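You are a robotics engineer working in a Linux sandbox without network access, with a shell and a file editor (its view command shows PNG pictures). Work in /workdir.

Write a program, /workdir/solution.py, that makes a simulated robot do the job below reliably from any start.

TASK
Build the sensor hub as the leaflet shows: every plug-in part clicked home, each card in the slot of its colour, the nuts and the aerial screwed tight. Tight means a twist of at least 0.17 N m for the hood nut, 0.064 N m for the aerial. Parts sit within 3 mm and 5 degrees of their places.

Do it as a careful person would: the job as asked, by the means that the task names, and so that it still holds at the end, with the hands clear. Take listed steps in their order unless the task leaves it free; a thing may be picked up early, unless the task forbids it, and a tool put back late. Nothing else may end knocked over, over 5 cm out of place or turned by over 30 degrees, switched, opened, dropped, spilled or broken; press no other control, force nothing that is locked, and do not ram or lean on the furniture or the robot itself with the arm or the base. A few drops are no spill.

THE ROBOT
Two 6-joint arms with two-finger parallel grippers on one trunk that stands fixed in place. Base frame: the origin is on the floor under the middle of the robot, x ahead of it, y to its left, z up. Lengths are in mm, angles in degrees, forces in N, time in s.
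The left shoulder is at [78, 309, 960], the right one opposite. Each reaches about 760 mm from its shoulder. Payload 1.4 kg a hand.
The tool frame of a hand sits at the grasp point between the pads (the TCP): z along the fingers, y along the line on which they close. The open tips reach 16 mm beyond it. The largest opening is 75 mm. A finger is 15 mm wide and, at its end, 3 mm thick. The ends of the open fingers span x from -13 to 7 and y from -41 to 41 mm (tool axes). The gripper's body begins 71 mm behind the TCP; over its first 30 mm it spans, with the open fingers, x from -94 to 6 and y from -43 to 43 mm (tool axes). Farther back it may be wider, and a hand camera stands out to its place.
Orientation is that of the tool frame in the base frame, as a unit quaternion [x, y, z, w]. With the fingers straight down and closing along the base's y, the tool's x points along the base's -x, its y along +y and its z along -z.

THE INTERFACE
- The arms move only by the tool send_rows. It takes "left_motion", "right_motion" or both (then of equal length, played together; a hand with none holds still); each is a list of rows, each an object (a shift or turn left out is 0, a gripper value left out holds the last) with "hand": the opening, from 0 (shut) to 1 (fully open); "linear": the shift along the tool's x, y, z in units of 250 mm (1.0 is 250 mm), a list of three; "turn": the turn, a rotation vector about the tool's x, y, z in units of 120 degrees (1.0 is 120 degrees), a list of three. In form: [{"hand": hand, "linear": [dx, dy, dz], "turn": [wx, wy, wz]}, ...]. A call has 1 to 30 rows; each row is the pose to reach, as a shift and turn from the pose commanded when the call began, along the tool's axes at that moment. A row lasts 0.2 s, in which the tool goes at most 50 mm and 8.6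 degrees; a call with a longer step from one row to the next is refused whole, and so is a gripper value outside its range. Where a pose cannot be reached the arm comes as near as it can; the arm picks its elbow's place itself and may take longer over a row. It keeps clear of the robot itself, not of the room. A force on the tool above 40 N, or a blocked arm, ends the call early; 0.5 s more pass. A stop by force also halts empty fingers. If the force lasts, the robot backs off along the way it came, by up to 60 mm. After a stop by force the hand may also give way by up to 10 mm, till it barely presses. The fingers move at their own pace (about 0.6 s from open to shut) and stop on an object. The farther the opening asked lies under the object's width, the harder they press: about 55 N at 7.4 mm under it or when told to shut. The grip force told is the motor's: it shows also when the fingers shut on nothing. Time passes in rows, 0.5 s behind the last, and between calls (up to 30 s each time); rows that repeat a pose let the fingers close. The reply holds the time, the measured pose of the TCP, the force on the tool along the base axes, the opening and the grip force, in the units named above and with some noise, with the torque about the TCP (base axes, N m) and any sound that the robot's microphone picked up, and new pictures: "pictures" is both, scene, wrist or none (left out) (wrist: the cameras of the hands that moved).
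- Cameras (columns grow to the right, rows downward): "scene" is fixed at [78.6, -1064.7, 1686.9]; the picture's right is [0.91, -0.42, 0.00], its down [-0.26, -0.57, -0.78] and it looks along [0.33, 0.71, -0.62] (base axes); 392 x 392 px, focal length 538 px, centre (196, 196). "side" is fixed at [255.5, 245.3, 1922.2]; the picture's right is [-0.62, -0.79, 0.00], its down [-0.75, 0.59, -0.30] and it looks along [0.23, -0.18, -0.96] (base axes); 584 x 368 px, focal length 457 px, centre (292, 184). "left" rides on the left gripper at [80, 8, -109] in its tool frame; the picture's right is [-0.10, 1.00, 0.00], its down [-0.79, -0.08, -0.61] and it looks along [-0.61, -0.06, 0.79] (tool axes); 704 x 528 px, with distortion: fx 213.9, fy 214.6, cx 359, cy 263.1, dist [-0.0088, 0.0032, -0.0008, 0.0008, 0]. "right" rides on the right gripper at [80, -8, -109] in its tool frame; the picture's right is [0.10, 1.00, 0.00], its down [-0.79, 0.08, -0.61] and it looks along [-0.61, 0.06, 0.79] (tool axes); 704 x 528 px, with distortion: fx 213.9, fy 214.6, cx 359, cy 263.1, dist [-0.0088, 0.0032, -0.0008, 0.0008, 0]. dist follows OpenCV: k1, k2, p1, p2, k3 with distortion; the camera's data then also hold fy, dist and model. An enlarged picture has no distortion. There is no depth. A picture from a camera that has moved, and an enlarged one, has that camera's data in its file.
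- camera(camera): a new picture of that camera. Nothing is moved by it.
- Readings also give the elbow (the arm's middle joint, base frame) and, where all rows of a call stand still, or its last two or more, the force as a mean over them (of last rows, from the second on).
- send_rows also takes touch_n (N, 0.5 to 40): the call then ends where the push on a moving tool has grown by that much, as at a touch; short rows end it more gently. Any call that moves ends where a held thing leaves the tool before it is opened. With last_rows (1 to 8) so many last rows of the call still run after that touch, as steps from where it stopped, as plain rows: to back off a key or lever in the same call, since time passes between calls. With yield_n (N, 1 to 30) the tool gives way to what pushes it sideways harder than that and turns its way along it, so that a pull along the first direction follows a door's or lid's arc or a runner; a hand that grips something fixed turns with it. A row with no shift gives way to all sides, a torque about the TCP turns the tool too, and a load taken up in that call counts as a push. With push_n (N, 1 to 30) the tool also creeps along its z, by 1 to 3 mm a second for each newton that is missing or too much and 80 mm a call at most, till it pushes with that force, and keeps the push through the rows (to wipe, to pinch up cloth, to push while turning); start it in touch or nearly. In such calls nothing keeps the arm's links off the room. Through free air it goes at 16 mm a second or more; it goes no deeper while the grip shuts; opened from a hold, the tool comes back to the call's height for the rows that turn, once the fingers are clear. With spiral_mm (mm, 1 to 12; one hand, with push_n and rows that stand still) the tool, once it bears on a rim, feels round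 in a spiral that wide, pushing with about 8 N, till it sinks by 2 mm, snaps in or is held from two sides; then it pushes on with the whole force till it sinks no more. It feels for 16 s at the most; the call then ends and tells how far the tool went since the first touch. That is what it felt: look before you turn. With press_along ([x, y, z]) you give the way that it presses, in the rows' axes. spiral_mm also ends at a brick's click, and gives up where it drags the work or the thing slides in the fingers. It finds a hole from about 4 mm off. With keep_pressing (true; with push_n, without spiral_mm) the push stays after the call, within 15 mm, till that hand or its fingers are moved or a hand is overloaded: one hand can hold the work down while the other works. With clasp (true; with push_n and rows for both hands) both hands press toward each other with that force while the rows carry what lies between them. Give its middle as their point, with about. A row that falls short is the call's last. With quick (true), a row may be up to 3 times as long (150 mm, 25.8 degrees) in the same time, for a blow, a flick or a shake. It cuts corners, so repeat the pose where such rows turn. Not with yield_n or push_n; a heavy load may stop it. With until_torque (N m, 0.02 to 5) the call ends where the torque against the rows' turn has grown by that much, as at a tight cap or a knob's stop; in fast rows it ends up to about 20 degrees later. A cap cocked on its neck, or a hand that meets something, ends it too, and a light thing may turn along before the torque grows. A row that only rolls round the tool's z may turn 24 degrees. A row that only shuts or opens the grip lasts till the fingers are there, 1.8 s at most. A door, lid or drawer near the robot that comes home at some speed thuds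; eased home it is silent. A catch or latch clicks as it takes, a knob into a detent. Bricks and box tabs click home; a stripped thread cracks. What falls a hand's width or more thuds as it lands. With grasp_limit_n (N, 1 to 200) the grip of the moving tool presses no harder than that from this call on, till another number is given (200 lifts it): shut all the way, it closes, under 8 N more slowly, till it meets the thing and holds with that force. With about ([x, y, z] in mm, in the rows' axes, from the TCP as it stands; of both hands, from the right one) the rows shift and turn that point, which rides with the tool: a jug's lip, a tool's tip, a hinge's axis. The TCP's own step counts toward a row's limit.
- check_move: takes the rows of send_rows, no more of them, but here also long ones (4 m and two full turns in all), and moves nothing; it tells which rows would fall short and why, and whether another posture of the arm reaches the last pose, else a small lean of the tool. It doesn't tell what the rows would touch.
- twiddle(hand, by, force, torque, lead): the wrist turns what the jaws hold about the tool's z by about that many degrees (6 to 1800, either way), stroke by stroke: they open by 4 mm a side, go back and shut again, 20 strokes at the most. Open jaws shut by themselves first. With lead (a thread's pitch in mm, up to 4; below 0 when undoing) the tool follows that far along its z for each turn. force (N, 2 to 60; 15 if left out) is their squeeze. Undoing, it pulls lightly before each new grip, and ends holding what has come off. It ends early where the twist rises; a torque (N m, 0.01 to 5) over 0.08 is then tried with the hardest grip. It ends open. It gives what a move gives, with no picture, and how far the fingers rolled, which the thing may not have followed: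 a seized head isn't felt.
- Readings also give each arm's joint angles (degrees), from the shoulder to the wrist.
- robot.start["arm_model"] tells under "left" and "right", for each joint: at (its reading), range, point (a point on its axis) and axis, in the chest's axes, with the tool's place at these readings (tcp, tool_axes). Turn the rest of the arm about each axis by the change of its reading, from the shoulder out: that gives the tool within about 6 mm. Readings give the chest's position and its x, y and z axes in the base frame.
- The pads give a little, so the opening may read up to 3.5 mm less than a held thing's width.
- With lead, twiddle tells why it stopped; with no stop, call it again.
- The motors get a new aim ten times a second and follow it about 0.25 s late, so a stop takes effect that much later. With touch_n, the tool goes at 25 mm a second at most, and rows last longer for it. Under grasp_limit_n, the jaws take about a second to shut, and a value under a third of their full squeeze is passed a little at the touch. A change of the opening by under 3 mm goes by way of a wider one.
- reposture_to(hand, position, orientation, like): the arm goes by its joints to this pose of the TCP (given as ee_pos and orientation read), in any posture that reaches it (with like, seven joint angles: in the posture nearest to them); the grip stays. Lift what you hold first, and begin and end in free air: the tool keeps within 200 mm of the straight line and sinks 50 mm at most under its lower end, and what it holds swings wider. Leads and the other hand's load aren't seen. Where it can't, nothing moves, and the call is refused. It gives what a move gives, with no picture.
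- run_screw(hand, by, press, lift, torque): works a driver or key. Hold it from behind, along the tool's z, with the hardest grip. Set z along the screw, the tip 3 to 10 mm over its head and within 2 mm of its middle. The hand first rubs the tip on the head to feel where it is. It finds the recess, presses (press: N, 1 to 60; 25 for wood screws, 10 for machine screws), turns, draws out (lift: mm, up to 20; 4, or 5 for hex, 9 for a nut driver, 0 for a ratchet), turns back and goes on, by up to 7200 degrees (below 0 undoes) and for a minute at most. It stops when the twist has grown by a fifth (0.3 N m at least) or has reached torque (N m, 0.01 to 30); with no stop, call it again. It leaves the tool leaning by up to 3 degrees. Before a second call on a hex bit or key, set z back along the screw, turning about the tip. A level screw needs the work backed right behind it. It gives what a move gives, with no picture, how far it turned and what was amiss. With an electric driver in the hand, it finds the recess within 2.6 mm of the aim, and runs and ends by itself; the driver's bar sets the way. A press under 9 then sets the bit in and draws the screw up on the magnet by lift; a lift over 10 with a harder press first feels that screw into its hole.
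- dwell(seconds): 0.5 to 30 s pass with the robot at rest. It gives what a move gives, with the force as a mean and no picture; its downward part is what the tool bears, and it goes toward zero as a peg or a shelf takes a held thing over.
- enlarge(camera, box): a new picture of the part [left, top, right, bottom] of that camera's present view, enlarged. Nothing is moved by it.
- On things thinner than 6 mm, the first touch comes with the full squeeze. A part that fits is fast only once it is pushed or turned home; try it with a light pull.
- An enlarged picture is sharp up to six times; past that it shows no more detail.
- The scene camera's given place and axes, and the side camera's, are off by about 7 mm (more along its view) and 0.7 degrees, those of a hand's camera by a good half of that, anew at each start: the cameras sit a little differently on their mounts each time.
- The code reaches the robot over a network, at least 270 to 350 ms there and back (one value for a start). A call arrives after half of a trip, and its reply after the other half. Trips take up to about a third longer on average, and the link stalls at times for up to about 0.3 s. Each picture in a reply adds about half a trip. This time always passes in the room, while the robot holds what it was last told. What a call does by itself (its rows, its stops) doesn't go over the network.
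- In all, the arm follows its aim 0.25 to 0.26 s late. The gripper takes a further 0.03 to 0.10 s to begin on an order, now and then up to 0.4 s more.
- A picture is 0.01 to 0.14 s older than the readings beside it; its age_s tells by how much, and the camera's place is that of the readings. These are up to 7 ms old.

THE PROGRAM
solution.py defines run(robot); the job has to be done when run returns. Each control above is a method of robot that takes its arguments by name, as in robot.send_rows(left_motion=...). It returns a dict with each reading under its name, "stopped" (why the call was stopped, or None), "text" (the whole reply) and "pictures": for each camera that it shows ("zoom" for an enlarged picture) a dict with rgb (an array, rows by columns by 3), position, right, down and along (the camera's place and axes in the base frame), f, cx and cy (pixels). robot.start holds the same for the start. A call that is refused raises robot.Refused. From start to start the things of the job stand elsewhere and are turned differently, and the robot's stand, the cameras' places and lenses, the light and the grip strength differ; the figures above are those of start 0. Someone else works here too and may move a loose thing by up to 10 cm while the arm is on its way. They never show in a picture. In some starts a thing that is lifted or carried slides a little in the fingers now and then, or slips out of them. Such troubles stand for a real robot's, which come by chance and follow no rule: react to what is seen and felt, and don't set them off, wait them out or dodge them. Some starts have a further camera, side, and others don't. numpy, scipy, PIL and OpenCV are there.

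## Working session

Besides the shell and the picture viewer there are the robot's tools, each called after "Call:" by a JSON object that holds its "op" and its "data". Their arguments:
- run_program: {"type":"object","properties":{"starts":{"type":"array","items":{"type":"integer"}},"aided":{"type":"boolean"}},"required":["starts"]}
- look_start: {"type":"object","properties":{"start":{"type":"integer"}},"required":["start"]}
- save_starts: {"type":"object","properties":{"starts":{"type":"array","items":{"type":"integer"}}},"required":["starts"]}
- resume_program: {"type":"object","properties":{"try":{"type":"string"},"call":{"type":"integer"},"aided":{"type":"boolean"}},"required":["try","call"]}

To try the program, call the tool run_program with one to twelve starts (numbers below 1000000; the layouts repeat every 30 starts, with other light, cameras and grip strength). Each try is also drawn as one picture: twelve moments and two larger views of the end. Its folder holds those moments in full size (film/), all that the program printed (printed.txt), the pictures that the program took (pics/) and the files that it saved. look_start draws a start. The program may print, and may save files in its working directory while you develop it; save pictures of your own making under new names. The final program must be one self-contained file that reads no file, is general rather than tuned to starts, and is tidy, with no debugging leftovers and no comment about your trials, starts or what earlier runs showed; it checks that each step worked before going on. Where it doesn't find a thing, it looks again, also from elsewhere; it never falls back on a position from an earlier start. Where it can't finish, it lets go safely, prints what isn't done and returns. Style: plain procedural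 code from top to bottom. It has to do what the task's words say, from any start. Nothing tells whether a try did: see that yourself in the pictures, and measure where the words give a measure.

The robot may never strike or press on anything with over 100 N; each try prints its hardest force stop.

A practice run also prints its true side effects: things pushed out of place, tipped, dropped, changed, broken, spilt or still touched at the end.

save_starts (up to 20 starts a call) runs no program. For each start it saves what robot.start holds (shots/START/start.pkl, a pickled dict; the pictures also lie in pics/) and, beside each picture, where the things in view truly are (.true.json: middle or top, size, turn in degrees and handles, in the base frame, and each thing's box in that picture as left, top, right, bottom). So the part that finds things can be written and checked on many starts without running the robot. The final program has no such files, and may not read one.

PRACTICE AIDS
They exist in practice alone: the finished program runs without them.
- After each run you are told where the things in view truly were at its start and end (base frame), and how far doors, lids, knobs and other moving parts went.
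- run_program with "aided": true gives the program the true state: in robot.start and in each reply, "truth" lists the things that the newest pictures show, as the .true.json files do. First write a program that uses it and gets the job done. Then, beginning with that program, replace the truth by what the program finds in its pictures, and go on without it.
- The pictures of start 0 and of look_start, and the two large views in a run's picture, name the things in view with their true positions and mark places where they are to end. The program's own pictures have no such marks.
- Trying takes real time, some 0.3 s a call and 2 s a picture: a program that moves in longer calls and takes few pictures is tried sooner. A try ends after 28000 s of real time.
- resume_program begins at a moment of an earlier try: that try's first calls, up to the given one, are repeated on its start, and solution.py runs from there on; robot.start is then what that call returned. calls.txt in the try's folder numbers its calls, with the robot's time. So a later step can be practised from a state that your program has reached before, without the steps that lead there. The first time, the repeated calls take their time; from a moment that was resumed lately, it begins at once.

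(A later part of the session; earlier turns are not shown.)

```bash
cd /workdir && cat src/d_vision.py src/e_state.py
```

```text
# ---------------------------------------------------------------- fitting a shape to a picture

def features(rgb):
    """Brightness and two colour ratios, all logarithmic, so that shade and colour cast only shift them."""
    r, g, b = np.moveaxis(np.log(np.asarray(rgb, np.float32) + 10), -1, 0)
    return np.stack([0.15 * (r + g + b), r - g, b - g], -1)


TINTS = features(list(COLOURS.values()))


def project(picture, points):
    return points[..., :2] / np.maximum(points[..., 2:], 1) * picture['f'] + (picture['cx'], picture['cy'])


def rays(picture, pixels):
    flat = (pixels - vec(picture['cx'], picture['cy'])) / picture['f']
    return np.concatenate([flat, np.ones(flat.shape[:-1] + (1,))], -1)


def sample(image, pixels):
    where = (pixels - 0.5).astype(np.float32)
    return cv2.remap(image, where[..., 0], where[..., 1], cv2.INTER_LINEAR, borderMode=cv2.BORDER_REPLICATE)


def in_frame(picture, pixels, border=3):
    height, width = picture['rgb'].shape[:2]
    return ((pixels > border) & (pixels < (width - border, height - border))).all(-1)


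def cast(picture, scene, pixels):
    """Depth and material at the pixels, for a list of shapes with their poses in the camera's frame."""
    ray = rays(picture, pixels)
    depth, material = np.full(len(ray), np.inf), np.zeros(len(ray), int)
    for shape, pose in scene:
        eye = inv(pose)[:3, 3]
        local = ray @ pose[:3, :3]
        for body in shape:
            corners = project(picture, apply(pose, body['points']))
            near = np.flatnonzero(((pixels >= corners.min(0)) & (pixels <= corners.max(0))).all(1))
            if len(near):
                rate = local[near] @ body['planes'][:, :3].T + 1e-12
                t = -(body['planes'][:, :3] @ eye + body['planes'][:, 3]) / rate
                enter = np.where(rate < 0, t, 0).max(1)
                hit = (enter < np.where(rate > 0, t, np.inf).min(1)) & (enter < depth[near])
                depth[near[hit]], material[near[hit]] = enter[hit], body['material']
    return depth, material


def outline(picture, shape, pose, others, spacing):
    """Points on the shape's visible borders between two materials, with the contrast to expect there."""
    eye = inv(pose)[:3, 3]
    found = []
    for index, body in enumerate(shape):
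        a, b, one, other = body['edges'].T
        points, normals = body['points'], body['planes'][:, :3]
        facing = normals @ eye + body['planes'][:, 3] > 0
        corners = project(picture, apply(pose, points))
        counts = np.clip(np.linalg.norm(corners[a] - corners[b], axis=1) / spacing, 1, 150).astype(int)
        counts *= facing[one] != facing[other]
        edge = np.repeat(np.arange(len(a)), counts)
        along = (np.arange(len(edge)) - np.repeat(counts.cumsum() - counts, counts) + 0.5) / counts[edge]
        run = points[b[edge]] - points[a[edge]]
        point = points[a[edge]] + along[:, None] * run
        outward = normals[one[edge]] + normals[other[edge]]
        across = unit(np.cross(point - eye, run))
        across *= np.sign((across * outward).sum(1, keepdims=True))
        found.append((point, point + body['radius'] * (across - outward), across,
                      np.stack([0 * edge + index, a[edge], b[edge], along], 1)))
    sharp, point, across, ident = map(np.concatenate, zip(*found))
    seen = apply(pose, sharp)
    pixel = project(picture, seen)
    normal = unit(project(picture, apply(pose, sharp + 0.1 * across)) - pixel)
    keep = in_frame(picture, pixel) & (seen[:, 2] > 20)
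    point, seen, pixel, normal, ident, sharp = point[keep], seen[keep], pixel[keep], normal[keep], ident[keep], sharp[keep]
    depth, material = cast(picture, [(shape, pose), *others], np.concatenate([pixel - normal, pixel + normal]))
    depth, material = depth.reshape(2, -1), material.reshape(2, -1)
    own = np.array([body['material'] for body in shape])[ident[:, 0].astype(int)]
    keep = (depth.min(0) > seen[:, 2] - 1.5 - 4 * seen[:, 2] / picture['f']) & (material[0] == own)
    keep &= (material[0] != material[1]) & (material[1] != MATERIALS.index('finger'))
    outline.ident = (ident[keep], (point - sharp)[keep])
    return point[keep], normal[keep], (TINTS[material[1]] - TINTS[material[0]])[keep]


def smoothed(picture, blur):
    if ('smooth', blur) not in picture:
        picture['smooth', blur] = cv2.GaussianBlur(features(picture['rgb']), (0, 0), blur)
    return picture['smooth', blur]


def responses(picture, pixel, normal, contrast, reach, blur):
    """How well the picture shows the expected contrast at steps along each point's normal."""
    step = max(0.5, blur / 2)
    offsets = np.arange(-np.ceil(reach / step), np.ceil(reach / step) + 1) * step
    line = pixel[:, None] + offsets[:, None] * normal[:, None]
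    gap, image = (0.7 + blur) * normal[:, None], smoothed(picture, blur)
    sideways = gap[..., ::-1] * (1.5, -1.5)
    change = sum(sample(image, line + gap + k * sideways) - sample(image, line - gap + k * sideways)
                 for k in (-1, 0, 1)) / 3
    size = np.linalg.norm(contrast, axis=1)[:, None]
    along = (change * contrast[:, None]).sum(2) / size
    agreement = np.clip(along / (np.linalg.norm(change, axis=2) + 1e-6), 0, 1)
    return offsets, along * agreement ** 2 / size


def best_shift(picture, pixel, normal, contrast, reach):
    """The shift of the whole outline in the picture at which most of it meets an edge."""
    stride = max(1.5, reach / 25)
    offsets, response = responses(picture, pixel, normal, contrast, reach, 1.5)
    response = maximum_filter1d(np.clip(response, 0, 0.35), 2 * round(stride) + 1)
    shifts = np.stack(np.meshgrid(*[np.arange(-reach, reach + 1, stride)] * 2), -1).reshape(-1, 2)
    shifts = shifts[np.linalg.norm(shifts, axis=1) <= reach]
    column = np.rint((normal @ shifts.T - offsets[0]) / (offsets[1] - offsets[0])).astype(int)
    votes = np.take_along_axis(response, np.clip(column, 0, len(offsets) - 1), 1).mean(0)
    return shifts[np.argmax(votes * (1 - 0.15 * (shifts ** 2).sum(1) / reach ** 2))]


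def fit(picture, shape, guess, spread, others=(), search=12, start=None):
    """Fits a shape's pose (camera frame) to a picture, from a guess with that covariance and up to search px off.

    Gives the pose, the share of the outline that was found, the measured twist from the guess and its covariance."""
    pose, share, information, prior = guess if start is None else start, 0.0, np.zeros((6, 6)), np.linalg.inv(spread)
    for width in [width for width, beyond in ((0, 12), (24, 60), (12, 9)) if search > beyond] + [6, 3, 2]:
        point, normal, contrast = outline(picture, shape, pose, others, 4 if 0 < width < 6 else 7)
        if len(point) < 12:
            share = 0.0
            break
        pixel = project(picture, apply(pose, point))
        if width == 0:
            offsets = (normal @ best_shift(picture, pixel, normal, contrast, search))[:, None]
            strength, width = np.ones_like(offsets), 6
        else:
            steps, response = responses(picture, pixel, normal, contrast, width + 1.5, np.clip(width / 8, 0.7, 1.5))
            left, middle, right = response[:, :-2], response[:, 1:-1], response[:, 2:]
            peak = (middle > left) & (middle >= right) & (middle > 0.07) & (middle > 0.25 * response.max(1)[:, None])
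            offsets = steps[1:-1] + (steps[1] - steps[0]) * np.clip(
                (right - left) / (2 * (2 * middle - left - right) + 1e-9), -1, 1)
            strength = peak * np.minimum(middle, 0.4) / 0.4
        rate = np.stack([((project(picture, apply(pose @ from_twist(0.01 * e), point)) - pixel) * normal).sum(1)
                         for e in np.eye(6)], 1) * 100
        change, before = np.zeros(6), twist(inv(guess) @ pose)
        for sigma in width * vec(1, 0.7, 0.5, 0.4, 0.3, 0.3):
            weight = strength * (np.exp(-0.5 * ((offsets - (rate @ change)[:, None]) / sigma) ** 2) if offsets.shape[1] > 1 else 1)
            total = weight.sum(1)
            wanted = (weight * offsets).sum(1) / (total + 1e-9)
            trust = total / (total + 0.1) / max(1, len(point) / 40) / max(0.5, width / 4) ** 2
            information = (rate.T * trust) @ rate
            change = np.linalg.solve(information + prior, (rate.T * trust) @ wanted - prior @ before)
        pose = pose @ from_twist(change)
        share = float(((strength > 0) & (np.abs(offsets - (rate @ change)[:, None]) < 1.5)).any(1).mean())
        fit.last = (point, normal, pixel + wanted[:, None] * normal, total / (total + 0.1), outline.ident)
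    noise, moved = np.linalg.inv(information + 1e-4 * np.eye(6)), twist(inv(guess) @ pose)
    return pose, share, moved + noise @ prior @ moved, noise + (shape_error(pose, point) if share else 0)


def shape_error(pose, points):
    """The covariance that small faults of a shape add to a fit: they tell most on a small thing's distance and tilt."""
    middle, small = points.mean(0), (33 / max(25, norm(np.ptp(points, axis=0)))) ** 2
    turns = np.hstack([np.cross(middle, np.radians(np.eye(3))), np.eye(3)]) * (0.1 + 3 * small)
    away = np.pad(middle - inv(pose)[:3, 3], (0, 3)) * (0.005 + 0.025 * small)
    return turns.T @ turns + np.outer(away, away) + np.diag(vec(0.15, 0.15, 0.15, 0, 0, 0) ** 2)


def support(picture, shape, pose, others):
    """How much speaks for a pose: the outline that the picture shows, less a price for all of it."""
    point, normal, contrast = outline(picture, shape, pose, others, 3)
    if len(point) < 12:
        return 0.0
    response = responses(picture, project(picture, apply(pose, point)), normal, contrast, 1.5, 1.0)[1]
    return float((np.clip(response.max(1) / 0.3, 0, 1) - 0.45).sum())


# ---------------------------------------------------------------- what is known: one Kalman filter for arms and things

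# An arm's errors: of its base, its joints' zeros, its tool, a part that changes as it moves, and its camera's mount.
ARM_SPREAD = vec(6, 6, 7, 0.6, 0.6, 0.6, 0.2, 0.4, 0.8, 2.5, 1.2, 2.5, 2.3, 2.3, 2.3,
                 0.8, 0.8, 0.8, 0.25, 0.25, 0.25, 3, 3, 3, 0.4, 0.4, 0.4)
SLOTS = {'left': np.arange(27), 'right': np.arange(27, 54)}
WORLD = {}
ARMS = {}
THINGS = []


def begin(robot):
    kinds = [kind for kind, count in COUNTS.items() for _ in range(count)]
    THINGS[:] = [{'kind': kind, 'slots': 54 + 6 * i + np.arange(6), 'found': False, 'hand': None, 'home': False, 'failed': []}
                 for i, kind in enumerate(kinds)]
    spread = np.concatenate([ARM_SPREAD, ARM_SPREAD, np.zeros(6 * len(kinds))])
    WORLD.update(robot=robot, state=0 * spread, spread=np.diag(spread ** 2), heard=[], suspects=[], kept=[])
    for hand in HANDS:
        WORLD['state'][SLOTS[hand][2]] = -5
        ARMS[hand] = {'held': None, 'q': np.zeros(6), 'sag': np.zeros(6), 'synced': False}
    take_readings(robot.start)


def take_readings(reply):
    for hand, arm in ARMS.items():
        if hand + '_ee_pos' in reply:
            q = np.delete(reply[hand + '_joint angles'], 2).astype(float)
            place = apply(shoulder(hand), chain(hand, q)[:3, 3])
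            rates = np.array([apply(shoulder(hand), chain(hand, q + 0.01 * e)[:3, 3]) - place for e in np.eye(6)]) * 100
            q += rates @ np.linalg.solve(rates.T @ rates + 30 * np.eye(3), reply[hand + '_ee_pos'] - place)
            kept, drift = np.exp(-max(0, np.abs(q - arm['q']).max() - 0.3) / 25), SLOTS[hand][15:21]
            WORLD['state'][drift] *= kept
            WORLD['spread'][drift] *= kept
            WORLD['spread'][:, drift] *= kept
            WORLD['spread'][drift, drift] += (1 - kept ** 2) * ARM_SPREAD[15:21] ** 2
            arm.update(q=q, width=reply[hand + '_grip_width'])


def call(name, **arguments):
    reply = getattr(WORLD['robot'], name)(**arguments)
    take_readings(reply)
    WORLD['heard'] += re.findall(r'snap|pop|crack', ' '.join(re.findall(r'heard:.*', reply['text'])))
    return reply


def arm_ends(hand):
    error = WORLD['state'][SLOTS[hand]]
    return shoulder(hand) @ from_twist(error[:6]), error[6:12], shift(*error[12:15]) @ from_twist(error[15:21])


def tool_pose(hand, q=None):
    """Where the tool truly is at the joint readings q, or now."""
    base, zeros, tool = arm_ends(hand)
    return base @ chain(hand, (ARMS[hand]['q'] if q is None else q) + zeros) @ tool


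def joints_for(hand, pose):
    base, zeros, tool = arm_ends(hand)
    return unchain(hand, inv(base) @ pose @ inv(tool)) - zeros


def lens(hand):
    error = WORLD['state'][SLOTS[hand]]
    return shift(*error[21:24]) @ mount(hand) @ turn(*error[24:])


def camera_pose(hand, q=None):
    return tool_pose(hand, q) @ lens(hand)


def own_pose(thing):
    """A thing's pose on its carrier."""
    return thing['anchor'] @ from_twist(WORLD['state'][thing['slots']])


def carrier_of(thing):
    """The pose of what a thing moves with: the hand that holds it, the chassis once it is home, or else the room."""
    return tool_pose(thing['hand']) if thing['hand'] else own_pose(the('chassis')) if thing['home'] else np.eye(4)


def pose_of(thing):
    return carrier_of(thing) @ own_pose(thing)


def place_of(thing):
    return apply(pose_of(thing), MIDDLES[thing['kind']])


def loosen(thing, slack):
    """Adds doubt to a thing's pose; slack holds shifts and turns along the axes of the room."""
    axes = np.kron(np.eye(2), pose_of(thing)[:3, :3])
    WORLD['spread'][np.ix_(thing['slots'], thing['slots'])] += axes.T @ np.diag(np.square(slack)) @ axes


def set_pose(thing, pose, slack, hand=None, home=False):
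    thing.update(found=True, hand=hand, home=home)
    thing['anchor'] = inv(carrier_of(thing)) @ pose
    WORLD['state'][thing['slots']] = 0
    WORLD['spread'][thing['slots']] = WORLD['spread'][:, thing['slots']] = 0
    loosen(thing, slack)


def things_of(*kinds):
    return [thing for thing in THINGS if thing['kind'] in kinds]


def the(kind):
    return things_of(kind)[0]


def known(*skipped):
    return [thing for thing in THINGS if thing['found'] and not any(thing is other for other in skipped)]


def linearised(function, slots):
    """A pose that depends on the state, and the rates of its twist."""
    pose, rates, state = function(), np.zeros((6, len(WORLD['state']))), WORLD['state']
    for slot in slots:
        state[slot] += 0.01
        rates[:, slot] = twist(inv(pose) @ function()) * 100
        state[slot] -= 0.01
    return pose, rates


def correct(rates, residual, noise, gate):
    """The filter's update. A measurement far outside what was expected is left out."""
    spread = WORLD['spread']
    inverse = np.linalg.inv(rates @ spread @ rates.T + noise)
    surprise = residual @ inverse @ residual
    if surprise < gate:
        gain = spread @ rates.T @ inverse / max(1, surprise / 25)
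        WORLD['state'] += gain @ residual
        spread = spread - gain @ rates @ spread
        WORLD['spread'] = (spread + spread.T) / 2
    return surprise < gate
```

```bash
cd /workdir && cat src/f_move.py src/g_look.py src/h_plan.py
```

```text
# ---------------------------------------------------------------- moving the arms

def sync(hand):
    """Gives the arm an absolute command, so that the command that later rows start from is known."""
    arm = ARMS[hand]
    arm['aim'] = np.clip(arm['q'], LOWEST + 1, HIGHEST - 1)
    pose = shoulder(hand) @ chain(hand, arm['aim'])
    try:
        call('reposture_to', hand=hand, position=pose[:3, 3].tolist(),
             orientation=Rotation.from_matrix(pose[:3, :3]).as_quat().tolist())
        arm['synced'] = True
    except WORLD['robot'].Refused:
        arm['synced'] = False


def aim_of(hand):
    if not ARMS[hand]['synced']:
        sync(hand)
    return ARMS[hand]['aim']


def paced(hand, aims, pace):
    """Joint commands, one a row, that pass through the aims at no more than pace (mm a row)."""
    rows = []
    for a, b in zip(aims, aims[1:]):
        poses = np.array([chain(hand, q) for q in np.linspace(a, b, 7)])
        steps = twist(inv(poses[:-1]) @ poses[1:])
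        length = 6 * max(np.linalg.norm(steps[:, :3], axis=1).max(), 5.5 * np.linalg.norm(steps[:, 3:], axis=1).max())
        rows += list(np.linspace(a, b, int(length / pace) + 2)[1:])
    return rows


def play(rows, opening=None, **options):
    """Runs each hand's command through its list of joint aims, one a row. Gives the last reply."""
    rows = {hand: paced(hand, [aim_of(hand), *aims], 47) for hand, aims in rows.items()}
    count = max(map(len, rows.values()))
    for begun in range(0, count, 30):
        motions = {}
        for hand, aims in rows.items():
            part = [np.clip(aims[min(i, len(aims) - 1)], LOWEST - 2, HIGHEST + 1) for i in range(begun, min(count, begun + 30))]
            steps = twist(inv(chain(hand, ARMS[hand]['aim'])) @ np.array([chain(hand, q) for q in part]))
            motions[hand + '_motion'] = [{'linear': (s[:3] / 250).tolist(), 'turn': (s[3:] / 120).tolist()} for s in steps]
            if opening is not None:
                motions[hand + '_motion'][0]['hand'] = float(np.clip(opening / 75, 0, 1))
            ARMS[hand]['aim'] = part[-1]
        reply = call('send_rows', **motions, **options)
        if reply['stopped']:
            for hand in rows:
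                ARMS[hand].update(aim=ARMS[hand]['q'], synced=False)
            break
    return reply


def follow(paths, pace=42, **options):
    """Takes each hand along a path of joint readings. The command leads each joint by its sag and its friction."""
    rows = {}
    for hand, path in paths.items():
        q, aims = ARMS[hand]['q'], [aim_of(hand)]
        for goal in path:
            aims.append(goal + ARMS[hand]['sag'] + 0.8 * FRICTION * np.clip((goal - q) / 0.5, -1, 1))
            q = goal
        rows[hand] = paced(hand, aims, pace) + aims[-1:]
    return play(rows, **options)


def line(hand, *poses, step=25):
    """Joint readings along straight lines from the tool's present pose through the poses."""
    path, here = [], tool_pose(hand)
    for pose in poses:
        change = twist(inv(here) @ pose)
        count = int(max(norm(change[:3]), 4 * norm(change[3:])) / step) + 1
        path += [joints_for(hand, here @ from_twist(change * (i + 1) / count)) for i in range(count)]
        here = pose
    return path


def slide(hand, *poses, pace=25, **options):
    return follow({hand: line(hand, *poses)}, pace, **options)


def straining(hand, point, force):
    """How far the command has to lead the joints for the tool to bear on a point with a force."""
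    q, local = ARMS[hand]['q'], apply(inv(tool_pose(hand)), point)
    levers = np.array([apply(tool_pose(hand, q + 0.01 * e), local) - point for e in np.eye(6)]) * 100
    return np.degrees(np.degrees(levers @ force / 1000) / STIFFNESS)


def wiggle(hand, aims, size=1.5, **options):
    """Goes through the aims with a small tremor that dies away, so that no joint stays stuck by its friction."""
    aims = [aims[0]] * (len(aims) % 2) + list(aims) + [aims[-1]] * 6
    sizes = np.minimum(size, np.linspace(0.5 + 0.12 * len(aims), 0.6, len(aims))) * (-1) ** np.arange(len(aims))
    return play({hand: [aim + k * FRICTION * (1, 1, -1, 1, 1, 1) for aim, k in zip(aims, sizes)] + aims[-1:]}, **options)


def miss_of(hand, pose, point):
    """How far off the pose the tool is: sideways at the point, in height, and in angle."""
    error = tool_pose(hand) @ inv(pose)
    off = apply(error, point) - point
    return norm(off[:2]), off[2], norm(rotvec(error))


def settle(hand, pose, within=0.6, tries=4, point=None):
    """Brings the tool to a pose nearby in free air, learning how far the joints sag there."""
    arm = ARMS[hand]
    for attempt in range(tries):
        path = line(hand, pose, step=5)
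        wiggle(hand, [q + arm['sag'] for q in path + path[-1:] * (4 - len(path))])
        sideways, height, angle = miss_of(hand, pose, pose[:3, 3] if point is None else point)
        arm['sag'] += (0.9 if max(sideways, abs(height) / 2) > 1.5 else 0.5) * np.clip(arm['aim'] - arm['q'] - arm['sag'], -1, 1)
        if max(sideways, abs(height) / 2.5, angle) < within:
            return True
    return False


def bear(hand, pose, point, force, rows=8, size=1.5):
    """Moves a little way to a pose, trembling, and bears down on whatever holds the tool back with up to that force."""
    arm, strain = ARMS[hand], straining(hand, point, vec(0, 0, -force))
    path = [q + arm['sag'] for q in line(hand, pose, step=2)]
    return wiggle(hand, path + [path[-1] + strain * min(1, (i + 1) / 5) for i in range(rows)], size)


def grip(hand, opening, **options):
    return call('send_rows', **{hand + '_motion': [{'hand': float(np.clip(opening / 75, 0, 1))}]}, **options)


# ---------------------------------------------------------------- looking with the hand cameras

def snap(hand, points, margin=0.0):
    """An enlarged picture from the hand's camera that shows the points, with a margin (mm) round them."""
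    local = apply(inv(camera_pose(hand)), np.atleast_2d(points))
    depth = np.maximum(local[:, 2:], 30)
    pixels, room = local[:, :2] / depth * 214 + (359, 263), margin * 214 / depth
    low, high = np.maximum((pixels - room).min(0), 0), np.minimum((pixels + room).max(0), (704, 528))
    half = np.clip(((high - low) / (704, 528)).max(), 1 / 6, 1) * vec(352, 264)
    middle = np.clip((low + high) / 2, half, (704, 528) - half)
    return enlarged(hand, [*(middle - half), *(middle + half)])


def enlarged(hand, corners):
    picture = dict(call('enlarge', camera=hand, box=[float(value) for value in corners])['pictures']['zoom'])
    given = frame(picture['position'], np.stack([picture['right'], picture['down'], picture['along']], 1))
    picture.update(hand=hand, q=unchain(hand, inv(shoulder(hand)) @ given @ inv(mount(hand))), width=ARMS[hand]['width'])
    return picture


def seen_from(picture, thing):
    if thing['hand'] == picture['hand']:
        return inv(lens(picture['hand'])) @ own_pose(thing)
    return inv(camera_pose(picture['hand'], picture['q'])) @ pose_of(thing)


def scenery(picture, thing=None):
    """The fingers and the other things in view, in the camera's frame."""
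    hand = picture['hand']
    scene = [(finger_shape(picture['width']), inv(lens(hand))),
             (gripper(ARMS[OTHER[hand]]['width']), inv(camera_pose(hand, picture['q'])) @ tool_pose(OTHER[hand]))]
    scene += [(SHAPES[other['kind']], seen_from(picture, other)) for other in known(thing)]
    corners = [apply(pose, np.concatenate([body['points'] for body in shape])) for shape, pose in scene]
    size = picture['rgb'].shape[1::-1]
    return [item for item, points in zip(scene, corners) if points[:, 2].max() > 20
            and (project(picture, points).max(0) > 0).all() and (project(picture, points).min(0) < size).all()]


def measure(picture, shape, function, slots, others, least, gate, start=None):
    """Fits a shape whose pose in the camera's frame is a function of the state, and corrects the state by it."""
    guess, rates = linearised(function, slots)
    expected = rates @ WORLD['spread'] @ rates.T
    doubt = np.sqrt(np.linalg.eigvalsh(expected[:3, :3]).max()) * picture['f'] / max(guess[2, 3], 60)
    search = min(4 * doubt + 6, 200) if start is None else 6
    pose, share, found, noise = fit(picture, shape, guess, 4 * expected + np.diag([0.25] * 6), others, search, start)
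    return share >= least and correct(rates, found, noise, gate)


def register(picture, thing, least=0.55, gate=50, start=None):
    slots = [SLOTS[hand] for hand in {picture['hand'], thing['hand']} - {None}] + [thing['slots']]
    slots = np.concatenate(slots + [the('chassis')['slots']] * thing['home'])
    return measure(picture, SHAPES[thing['kind']], lambda: seen_from(picture, thing), slots, scenery(picture, thing), least, gate, start)


def observe(hand, thing, margin=10, least=0.55):
    """Takes a picture of a thing and corrects its pose. Tells whether it was seen where it should be."""
    return register(snap(hand, apply(pose_of(thing), CORNERS[thing['kind']]), margin), thing, least)


def find_fingers(hand):
    picture = snap(hand, apply(tool_pose(hand), np.array([(0, -ARMS[hand]['width'] / 2, 0), (0, ARMS[hand]['width'] / 2, 0)])), 40)
    return measure(picture, finger_shape(picture['width']), lambda: inv(lens(hand)), SLOTS[hand][21:], (), 0.4, 60)


# ---------------------------------------------------------------- ways through free space

PARKED = {hand: shift(250, 520 * s, 1000) @ pointing(40 * s, 10) for hand, s in SIDE.items()}
GRIPPERS = {}


def gripper(opening):
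    key = round(opening)
    if key not in GRIPPERS:
        GRIPPERS[key] = finger_shape(key) + WRIST
    return GRIPPERS[key]


def obstacles(*skipped):
    return np.concatenate([np.zeros((0, 3))] + [apply(pose_of(thing), SKINS[thing['kind']]) for thing in known(*skipped) if not thing['hand']])


def clearance(bodies, pose, cloud, enough=20.0):
    """How far convex bodies at a pose stay from a cloud of points and from the table, which the fingertips may touch."""
    corners = [apply(pose, body['points']) for body in bodies]
    low, high = np.min([c.min(0) for c in corners], 0), np.max([c.max(0) for c in corners], 0)
    gap = min(enough, *(c[:, 2].min() - TABLE + 3 * (body['points'][0, 2] > 0) for c, body in zip(corners, bodies)))
    near = cloud[cloud[:, 2] > low[2] - enough]
    near = near[((near > low - enough) & (near < high + enough)).all(1)]
    for body, points in zip(bodies, corners):
        close = near[((near > points.min(0) - gap) & (near < points.max(0) + gap)).all(1)]
        if len(close):
            gap = min(gap, (apply(inv(pose), close) @ body['planes'][:, :3].T + body['planes'][:, 3]).max(1).min())
    return gap


def load_of(hand):
    """The gripper's bodies and the box round what it holds."""
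    thing, bodies = ARMS[hand]['held'], gripper(ARMS[hand]['width'])
    if thing is None:
        return bodies
    corners = CORNERS[thing['kind']]
    return bodies + [solid(apply(own_pose(thing), box(*zip(corners.min(0), corners.max(0)), 'black')['points']), 'black')]


def limited(q):
    return np.clip(q, LOWEST + 1, HIGHEST - 1)


def route(hand, goal):
    """A path of joint readings to a tool pose: up, over everything in the way, and down."""
    start, bodies, cloud = tool_pose(hand), load_of(hand), np.concatenate([obstacles(), arm_points(OTHER[hand])])
    far = norm(twist(inv(start) @ goal) * (1, 1, 1, 2, 2, 2)) > 90
    needed = min(15, clearance(bodies, start, cloud) - 1, clearance(bodies, goal, cloud) - 1)
    points, best = np.concatenate([body['points'] for body in bodies]), None
    for height in range(int(TABLE), 1061, 30):
        up, down = ([limited(joints_for(hand, shift(0, 0, z - pose[2, 3]) @ pose))
                     for z in np.linspace(pose[2, 3], max(height, pose[2, 3]), int(max(0, height - pose[2, 3]) / 45 + 1.99))]
                    for pose in (start, goal))
        across = [tool_pose(hand, q) for q in np.linspace(up[-1], down[-1], int(np.abs(up[-1] - down[-1]).max() / 3) + 3)]
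        gap = min(apply(pose, points)[:, 2].min() for pose in across) - TABLE - 45 if far else 20
        if gap > 0:
            gap = min(clearance(bodies, pose, cloud) for pose in across) - (15 if far else needed)
        if best is None or gap > best[0]:
            best = gap, up[1:] + down[::-1]
        if gap >= 0:
            break
    return best[1]


def edge_points(bodies):
    return np.concatenate([np.linspace(body['points'][a], body['points'][b], 7) for body in bodies for a, b, _, _ in body['edges']])


def arm_points(hand, q=None):
    """Points over an arm's gripper and along its links, now or at the joint readings q."""
    q = ARMS[hand]['q'] if q is None else q
    elbow = apply(shoulder(hand) @ turn(0, 0, -SIDE[hand] * q[0]) @ shift(20, 0, 0) @ turn(0, q[1], 0), vec(0, 0, 264))
    links = np.linspace(elbow, apply(tool_pose(hand, q), vec(-80, 0, -166)), 12)
    links = (links[:, None] + 35 * np.vstack([np.eye(3), -np.eye(3)])).reshape(-1, 3)
    return np.concatenate([links, apply(tool_pose(hand, q), edge_points(load_of(hand)))])


def park(hand):
    if norm(tool_pose(hand)[:3, 3] - PARKED[hand][:3, 3]) > 40:
        travel(hand, PARKED[hand], alone=False)


def travel(hand, goal, opening=None, alone=True):
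    """Goes to a pose through free air. Unless both hands are to work together, the other one makes way first."""
    if alone:
        park(OTHER[hand])
    return not follow({hand: route(hand, goal)}, opening=opening)['stopped']


def viewpoint(hand, target, distance, steep=45, heading=None):
    """A tool pose from which the hand's camera sees a point past its own fingers and the other arm."""
    outward = np.degrees(np.arctan2(*(target - shoulder(hand)[:3, 3])[1::-1]))
    options, other = [], arm_points(OTHER[hand])
    for yaw, tilt, far in itertools.product(outward + np.arange(-90, 91, 15), range(-20, 51, 10), distance * vec(1, 1.25, 1.6, 2.2)):
        aim = pointing(yaw, tilt)
        pose = shift(*target) @ aim @ inv(shift(*lens(hand)[:3, 3] + far * vec(-0.31, 0, 0.95)))
        q = joints_for(hand, pose)
        if leeway(q) > 3:
            options.append((far / distance * 2 + abs(tilt + 18 - steep) / 30 + abs(wrap(yaw - (outward if heading is None else heading))) / 60, pose))
    cloud = obstacles()
    for _, pose in sorted(options, key=first):
        sight = np.linspace((pose @ lens(hand))[:3, 3], target, 30)[:-int(1500 / distance)]
        if (clearance(load_of(hand), pose, cloud, 25) > 20 and clearance(load_of(hand), pose, other, 50) > 45
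                and np.linalg.norm(sight[:, None] - other, axis=2).min() > 15):
            return pose
    return None
```

```bash
cd /workdir && cat src/i_find.py
```

```text
# ---------------------------------------------------------------- finding the things

# Per material: the range of hue (degrees), of saturation, and of brightness against the table's.
LOOKS = {'pcb': (135, 175, 0.3, 1, 0.1, 3), 'hood': (195, 235, 0.3, 1, 0.1, 3), 'gold': (33, 58, 0.45, 1, 0.35, 3),
         'blue': (200, 235, 0.4, 1, 0.25, 3), 'yellow': (33, 62, 0.27, 1, 0.45, 3), 'red': (-18, 10, 0.25, 1, 0.25, 3),
         'orange': (11, 36, 0.45, 1, 0.35, 3), 'purple': (-105, -60, 0.25, 1, 0.2, 3), 'green': (100, 148, 0.28, 1, 0.25, 3),
         'cream': (25, 70, 0.11, 0.45, 0.55, 3), 'black': (-180, 360, 0, 0.45, 0, 0.6)}
MAIN = {'board': 'pcb', 'hood': 'hood', 'relay': 'orange', 'fuse': 'purple', 'terminal': 'green', 'flex': 'cream',
        'aerial': 'black', 'nut': 'black', **{colour: colour for colour in CARDS}}
BIG = ('chassis', 'board', 'hood')
RAISED = {'board': 5, 'aerial': 3}
WIDE = (152, 0, 566, 310.5)
SURVEY = [(480, 50, 960, -15, 24), (330, 50, 975, -20, 2), (350, 260, 975, -5, -2), (530, 270, 960, -5, 22),
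          (500, 470, 960, 10, 20), (350, 490, 975, 15, 1)]
SECOND_SURVEY = [(430, -40, 980, -50, 15), (300, 130, 960, 30, -10), (330, 400, 960, -40, -5), (560, 130, 920, 10, 35),
                 (580, 380, 920, -25, 35), (330, 600, 960, -10, 0)]
GRID = np.stack(np.meshgrid(np.arange(150, 950, 4.0), np.arange(-800, 800, 4.0), [TABLE], indexing='ij'), -1)[:, :, 0]


def resting_poses(kind):
    """The ways in which a thing can rest on the table, upright first."""
    turns = [turn(0, 0, 0)]
    if kind in CARDS:
        turns += [turn(0, side * angle, 0) for angle in (81, 62, 40, 100) for side in (-1, 1)] + [turn(180, 0, 0)]
    elif kind in ('nut', 'aerial'):
        turns += [turn(0, 90, 0)]
    elif kind in SOCKETS:
        turns += [turn(0, 90, 0), turn(0, -90, 0), turn(-90, 0, 0), turn(90, 0, 0), turn(180, 0, 0)]
    return [shift(0, 0, TABLE - apply(pose, CORNERS[kind])[:, 2].min()) @ pose @ shift(*-MIDDLES[kind][:2], 0) for pose in turns]


def on_level(picture, pixels, height, view=None):
    """Where the rays through the pixels meet a level plane."""
    camera = camera_pose(picture['hand'], picture['q']) if view is None else inv(view)
    ray = rays(picture, pixels) @ camera[:3, :3].T
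    return camera[:3, 3] + ray * (height - camera[2, 3]) / np.minimum(ray[..., 2:], -0.05)


def pixels_of(picture, points):
    return project(picture, apply(inv(camera_pose(picture['hand'], picture['q'])), points))


def hues(picture):
    """Hue, saturation and brightness, with the table's colour taken as a grey of brightness 1."""
    image = cv2.GaussianBlur(np.asarray(picture['rgb'], np.float32), (0, 0), 0.8)
    spots = pixels_of(picture, GRID[55:150:2, 90:330:2])
    inside = in_frame(picture, spots)
    table = np.median(sample(image, spots)[inside] if inside.sum() > 20 else image.reshape(-1, 3), 0)
    return cv2.cvtColor(image / table.astype(np.float32), cv2.COLOR_RGB2HSV)


def blobs(colours, material):
    """The convex hulls of the patches that have a material's colour."""
    low, high, pale, deep, dark, light = LOOKS[material]
    hue, saturation, brightness = np.moveaxis(colours, -1, 0)
    mask = ((hue - low) % 360 < high - low) & (saturation >= pale) & (saturation <= deep) & (brightness > dark) & (brightness < light)
    mask = cv2.morphologyEx(mask.astype(np.uint8), cv2.MORPH_OPEN, np.ones((2, 2), np.uint8))
    mask = cv2.morphologyEx(mask, cv2.MORPH_CLOSE, np.ones((3, 3), np.uint8))
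    return [cv2.convexHull(c).astype(np.float32)[:, 0] for c in cv2.findContours(mask, cv2.RETR_EXTERNAL, cv2.CHAIN_APPROX_SIMPLE)[0]
            if cv2.contourArea(c) > 12]


def centroid(polygon):
    moments = cv2.moments(polygon)
    return vec(moments['m10'], moments['m01']) / max(moments['m00'], 1e-6)


def stands_free(colours, hull):
    """Whether mostly bare table lies round a patch."""
    middle = centroid(hull)
    ring = np.concatenate([np.linspace(a, b, int(norm(a - b) / 2) + 1) for a, b in zip(hull, np.roll(hull, 1, 0))])
    _, saturation, brightness = sample(colours, (ring + 6 * unit(ring - middle))[None])[0].T
    return ((saturation < 0.1) & (brightness > 0.6)).mean() > 0.4


def covering(picture, view, points, pose, hull):
    """Shifts a pose on its level till its points' outline lies on a patch. Gives how well they overlap, and the pose."""
    height, width = picture['rgb'].shape[:2]
    border, area = np.float32([(0, 0), (width, 0), (width, height), (0, height)]), cv2.contourArea(hull)
    middle = apply(pose, points.mean(0))
    target = on_level(picture, centroid(hull), middle[2], view)
    pose = shift(*target - middle) @ pose
    for _ in range(3):
        drawn = cv2.convexHull(project(picture, apply(view @ pose, points)).astype(np.float32))
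        shown, part = cv2.intersectConvexConvex(drawn, border)
        if shown < 0.6 * cv2.contourArea(drawn) or not 0.3 < shown / area < 3:
            return -1 * (not 0.15 < shown / area < 6), pose
        pose = shift(*target - on_level(picture, centroid(part), middle[2], view)) @ pose
    common = cv2.intersectConvexConvex(part, hull)[0]
    return common / (area + shown - common), pose


def silhouette_poses(picture, kind, hull):
    """The resting poses in which a thing's main colour best covers a patch."""
    points = np.concatenate([body['points'] for body in SHAPES[kind] if MATERIALS[body['material']] == MAIN[kind]])
    view, options = inv(camera_pose(picture['hand'], picture['q'])), []
    for number, rest in enumerate(resting_poses(kind)):
        rest = shift(0, 0, RAISED.get(kind, 0)) @ rest
        if covering(picture, view, points, rest, hull)[0] >= 0:
            yaws = range(0, 1 if kind in ('nut', 'aerial') and number == 0 else 360, 12)
            ranked = [covering(picture, view, points, turn(0, 0, yaw) @ rest, hull) for yaw in yaws]
            peaks = maximum_filter1d([overlap for overlap, _ in ranked], 5, mode='wrap')
            options += [(overlap + 0.15 * (number == 0 and kind not in CARDS), overlap, pose)
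                        for (overlap, pose), peak in zip(ranked, peaks) if overlap == peak > 0.55]
    options = [option[1:] for option in sorted(options, key=lambda option: -option[0])[:12]]
    if kind in CARDS:
        for step in (12, 12, 8, 8, 4, 4):
            tips = [shift(*MIDDLES[kind]) @ turn(*step * way) @ shift(*-MIDDLES[kind]) for way in np.vstack([np.eye(3), -np.eye(3)])]
            options = [max([option] + [covering(picture, view, points, option[1] @ tip, hull) for tip in tips], key=first) for option in options]
    return [pose for _, pose in options]


def standoff_poses(picture, colours):
    """The chassis's poses that put most of its brass standoffs on brass-coloured spots."""
    spots = np.array([on_level(picture, centroid(hull), TABLE + PLATE + 5)[:2] @ (1, 1j) for hull in blobs(colours, 'gold')
                      if cv2.contourArea(hull) < 500])
    pattern, options = np.array(STANDOFFS) @ (1, 1j), []
    for (a, b), (c, d) in itertools.product(itertools.combinations(spots, 2), itertools.permutations(pattern, 2)):
        if abs(c - d) > 100 and abs(abs(a - b) / abs(c - d) - 1) < 0.12:
            rate = (b - a) / (d - c)
            misses = np.abs((a + rate * (pattern - c))[:, None] - spots).min(1)
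            middle = a - rate * c
            options.append((np.clip(misses, 0, 12).sum(), upright(middle.real, middle.imag, TABLE, np.degrees(np.angle(rate)))))
    best = [pose for miss, pose in sorted(options, key=first)[:1] if miss < 42]
    return best + [pose @ turn(0, 0, 180) for pose in best]


def slot_poses(picture, colours):
    """The board's poses that put its blue, yellow and red slots on a row of patches of these colours."""
    spots = [[on_level(picture, centroid(hull), TABLE + 14)[:2] @ (1, 1j) for hull in blobs(colours, colour)
              if cv2.contourArea(hull) > 200] for colour in CARDS]
    rows = [(abs(abs(red - blue) - 56) + abs(blue + red - 2 * yellow), (blue + yellow + red) / 3, red - blue)
            for blue, yellow, red in itertools.product(*spots)]
    return [upright(middle.real, middle.imag, TABLE + 12, np.degrees(np.angle(way)) + extra) @ inv(shift(*PLACES['yellow'][0], 0))
            for miss, middle, way in sorted(rows, key=first)[:1] if miss < 25 for extra in (0, -8, 8)]


def looseness(kind):
    """How far a thing that rests somewhere may be from one of its resting poses."""
    return vec(10, 10, 4, 10, 10, 10) if kind in CARDS + ('board',) else vec(10, 10, 2, 2, 2, 10) if kind == 'aerial' \
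        else vec(10, 10, 0.4, 0.3, 0.3, 10)


def best_match(picture, thing, poses):
    """Fits a thing to a picture from each of the poses. Gives the best fit's score, its pose as seen, and where it began."""
    kind, others, fits = thing['kind'], scenery(picture, thing), [(0, None, None)]
    camera, rates = linearised(lambda: camera_pose(picture['hand'], picture['q']), SLOTS[picture['hand']])
    doubt = np.sqrt(np.diag(rates @ WORLD['spread'] @ rates.T))
    slack = np.hypot(looseness(kind), vec(0, 0, 3 + doubt[:3].max(), *[1.5 + doubt[3:].max()] * 2, 0))
    for pose in poses:
        axes, guess = np.kron(np.eye(2), pose[:3, :3]), inv(camera) @ pose
        search = (20 if kind in BIG else 8) * picture['f'] / guess[2, 3]
        seen, share, _, _ = fit(picture, SHAPES[kind], guess, axes.T @ np.diag(slack ** 2) @ axes, others, search)
        fits.append((support(picture, SHAPES[kind], seen, others) * (share > 0.6), seen, pose))
    return max(fits, key=first)


def recognise(picture, thing, poses):
    """Adopts the best of the fits from these poses, if it is a good one. A plug or nut is tried standing first."""
    kind = thing['kind']
    standing = [pose for pose in poses if lean_of(pose) < 1 or kind in CARDS]
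    score, seen, rest = best_match(picture, thing, standing)
    if score < 12 and len(standing) < len(poses) and 'bench' in WORLD:
        lying = best_match(picture, thing, [pose for pose in poses if lean_of(pose) >= 1])
        score, seen, rest = lying if lying[0] > 1.5 * max(score, 10) else (score, seen, rest)
    if score < 8:
        return False
    if thing['found']:
        return register(picture, thing, 0.6, 40, seen)
    pose = camera_pose(picture['hand'], picture['q']) @ seen
    middle = apply(pose, MIDDLES[kind])
    if kind not in CARDS + ('board',):
        pose = upright(*middle, yaw_of(pose @ inv(rest))) @ shift(*-apply(rest, MIDDLES[kind])) @ rest
    level = middle[2] + TABLE + RAISED.get(kind, 0) - apply(pose, CORNERS[kind])[:, 2].min()
    pose = shift(*on_level(picture, pixels_of(picture, middle), level) - middle) @ pose
    if any(norm(apply(pose, MIDDLES[kind]) - place_of(other)) < 20 for other in things_of(kind) if other['found']):
        return False
    set_pose(thing, pose, looseness(kind) * (3, 3, 1, 1, 1, 1))
    thing['found'] = register(picture, thing, 0.6, 30, seen)
    return thing['found']


def corners_of(thing):
    return apply(pose_of(thing), CORNERS[thing['kind']])


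def big_poses(picture, colours, kind):
    if kind == 'chassis':
        return standoff_poses(picture, colours)
    hulls = sorted(blobs(colours, MAIN[kind]), key=cv2.contourArea)[-2:]
    return slot_poses(picture, colours) * (kind == 'board') + [pose for hull in hulls for pose in silhouette_poses(picture, kind, hull)[:4]]


def shows_bare(picture, colours, thing):
    """Whether a picture shows nothing but bare table where a thing should be."""
    pixels = pixels_of(picture, place_of(thing) + 7 * np.array(list(itertools.product((-1, 0, 1), repeat=3))))
    _, saturation, brightness = sample(colours, pixels[None])[0].T
    return (in_frame(picture, pixels) & (saturation < 0.08) & (np.abs(brightness - 1) < 0.25)).all()


def discover(hand):
    """Looks over what the hand's camera sees, and takes a closer look at whatever may be a missing thing."""
    picture = enlarged(hand, WIDE)
    colours = hues(picture)
    for thing in sorted(things_of(*BIG), key=lambda thing: not thing['found']):
        if not thing['found'] or (in_frame(picture, pixels_of(picture, corners_of(thing))).mean() > 0.7
                                  and not register(picture, thing, 0.65, 30) and not thing['hand']):
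            recognise(picture, thing, big_poses(picture, colours, thing['kind']))
    if the('chassis')['found']:
        WORLD.setdefault('back', place_of(the('chassis'))[0] + 240)
    for thing in known():
        if thing['kind'] not in BIG and not thing['home'] and not thing['hand'] and shows_bare(picture, colours, thing):
            lose(thing)
    for kind in [kind for kind in MAIN if kind not in BIG]:
        for hull in blobs(colours, MAIN[kind]):
            missing = [thing for thing in things_of(kind) if not thing['found']]
            place = on_level(picture, centroid(hull), TABLE + (6 if kind in CARDS + ('flex',) else MIDDLES[kind][2]))
            if (missing and place[0] < WORLD.get('back', 750) and in_frame(picture, hull).all() and stands_free(colours, hull)
                    and all(norm((place_of(other) - place)[:2]) > 14 for other in known() if other['kind'] not in BIG)
                    and np.isinf(cast(picture, scenery(picture), centroid(hull)[None])[0][0])
                    and (poses := silhouette_poses(picture, kind, hull))
                    and not recognise(snap(hand, apply(poses[0], CORNERS[kind]), 15), missing[0], poses)):
                WORLD['suspects'].append((kind, place))
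    return picture


def confirm(hand, thing):
    """Takes a close look at a loose thing, to see that it is still there and which way round. Else it counts as lost."""
    picture, pose, middle = snap(hand, corners_of(thing), 18), pose_of(thing), shift(*MIDDLES[thing['kind']])
    score, seen, _ = best_match(picture, thing, [pose])
    if thing['kind'] not in SYMMETRY:
        rival, turned, other = best_match(picture, thing, [pose @ middle @ turn(0, 0, 180) @ inv(middle)])
        if rival > max(1.05 * score + 2, 8):
            set_pose(thing, other, looseness(thing['kind']))
            score, seen = rival, turned
    if score > 5 and not register(picture, thing, 0.55, 25, seen):
        loosen(thing, looseness(thing['kind']))
        score *= register(picture, thing, 0.55, 40, seen)
    if score <= 5:
        lose(thing)
    return thing['found']


def lose(thing):
    WORLD['suspects'].append((thing['kind'], place_of(thing)))
    if thing['hand']:
        ARMS[thing['hand']].update(held=None, sag=np.zeros(6))
    thing.update(found=False, hand=None, home=False)


def survey(done, views=SURVEY):
    """Looks over the bench from one place after another, until done() holds. Gives the pictures."""
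    pictures = []
    for hand, side in SIDE.items():
        for number, (x, y, z, yaw, tilt) in enumerate(views):
            if ARMS[hand]['held'] is None and not done():
                travel(hand, shift(x, side * y, z) @ pointing(side * yaw, tilt), 25 if number == 2 else 75)
                if number in (1, 2):
                    find_fingers(hand)
                pictures.append(discover(hand))
    return pictures


def look_round(kinds, done):
    """Looks from two sides at the places where things of these kinds were last seen or may have been glimpsed."""
    suspects, visited = [place for kind, place in WORLD['suspects'][::-1] if kind in kinds], []
    WORLD['suspects'] = [suspect for suspect in WORLD['suspects'] if suspect[0] not in kinds]
    for place in suspects:
        if len(visited) < 4 and all(norm((place - other)[:2]) > 60 for other in visited):
            visited.append(place)
            hand = 'left' if place[1] > 0 else 'right'
            outward = np.degrees(np.arctan2(*(place - shoulder(hand)[:3, 3])[1::-1]))
            for aside in (-35, 35):
                pose = None if done() or ARMS[hand]['held'] else viewpoint(hand, vec(*place[:2], TABLE), 290, 25, outward + aside)
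                if pose is not None:
                    travel(hand, pose, 75)
                    discover(hand)


def search(kind):
    """Looks for a loose thing of a kind, from more and more places. Tells whether one is known then."""
    def done():
        return any(thing['found'] and not thing['home'] for thing in things_of(kind))
    for views in ([], SURVEY, SECOND_SURVEY):
        survey(done, views)
        look_round([kind], done)
    return done()


# ---------------------------------------------------------------- room on the bench

def cells_of(points):
    cells = np.rint((points[..., :2] - GRID[0, 0, :2]) / 4).astype(int)
    return np.clip(cells[..., 0], 0, GRID.shape[0] - 1), np.clip(cells[..., 1], 0, GRID.shape[1] - 1)


def footprints(outlines):
    """The cells of the grid that lie under any of some sets of points."""
    mask = np.zeros(GRID.shape[:2], np.uint8)
    for points in outlines:
        cv2.fillConvexPoly(mask, cv2.convexHull(np.stack(cells_of(points)[::-1], 1).astype(np.int32)), 1)
    return mask > 0


def distance_from(mask):
    return 4 * cv2.distanceTransform((~mask).astype(np.uint8), cv2.DIST_L2, 5)


def map_table(pictures):
    """Finds the cells of the grid where the bench would be bare, were all parts taken away."""
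    bare, busy = np.zeros((2,) + GRID.shape[:2])
    for picture in pictures:
        colours, pixels = hues(picture), pixels_of(picture, GRID)
        light = cv2.GaussianBlur(np.log(colours[..., 2] + 0.05), (0, 0), 0.8)
        edges = cv2.morphologyEx(light, cv2.MORPH_GRADIENT, np.ones((3, 3), np.uint8))
        odd = cv2.dilate(((edges > 0.09) | (colours[..., 1] > 0.15) | (colours[..., 2] < 0.5)).astype(np.uint8), np.ones((3, 3), np.uint8))
        hidden = np.zeros(odd.shape, np.uint8)
        for shape, pose in scenery(picture):
            for body in shape:
                corners = apply(pose, body['points'])
                if corners[:, 2].min() > 5:
                    cv2.fillConvexPoly(hidden, cv2.convexHull(project(picture, corners).astype(np.int32)), 1)
        seen = in_frame(picture, pixels) & (sample(cv2.dilate(hidden, np.ones((19, 19), np.uint8)), pixels) == 0)
        bare += seen & (sample(odd, pixels) == 0)
        busy += seen & (sample(odd, pixels) > 0)
    parts = distance_from(footprints(corners_of(thing) for thing in known() if thing['kind'] not in RAISED))
    hub = distance_from(footprints(corners_of(thing) for thing in known() if thing['kind'] in ('chassis', 'hood')))
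    free = (bare > 1.5 * busy) | ((parts < 35) & (busy == 0)) | (hub < 10)
    _, labels, sizes, _ = cv2.connectedComponentsWithStats((~free).astype(np.uint8))
    free |= (sizes[labels, cv2.CC_STAT_AREA] < 70) & (parts < 45)
    for thing in known():
        if thing['kind'] in RAISED:
            free &= distance_from(footprints([corners_of(thing)])) > (12 if thing['kind'] == 'board' else 28)
    labels = cv2.connectedComponents((distance_from(~free) > 6).astype(np.uint8), connectivity=4)[1]
    WORLD['bench'] = distance_from(labels == np.bincount(labels[(hub < 100) & (labels > 0)]).argmax()) < 6
```

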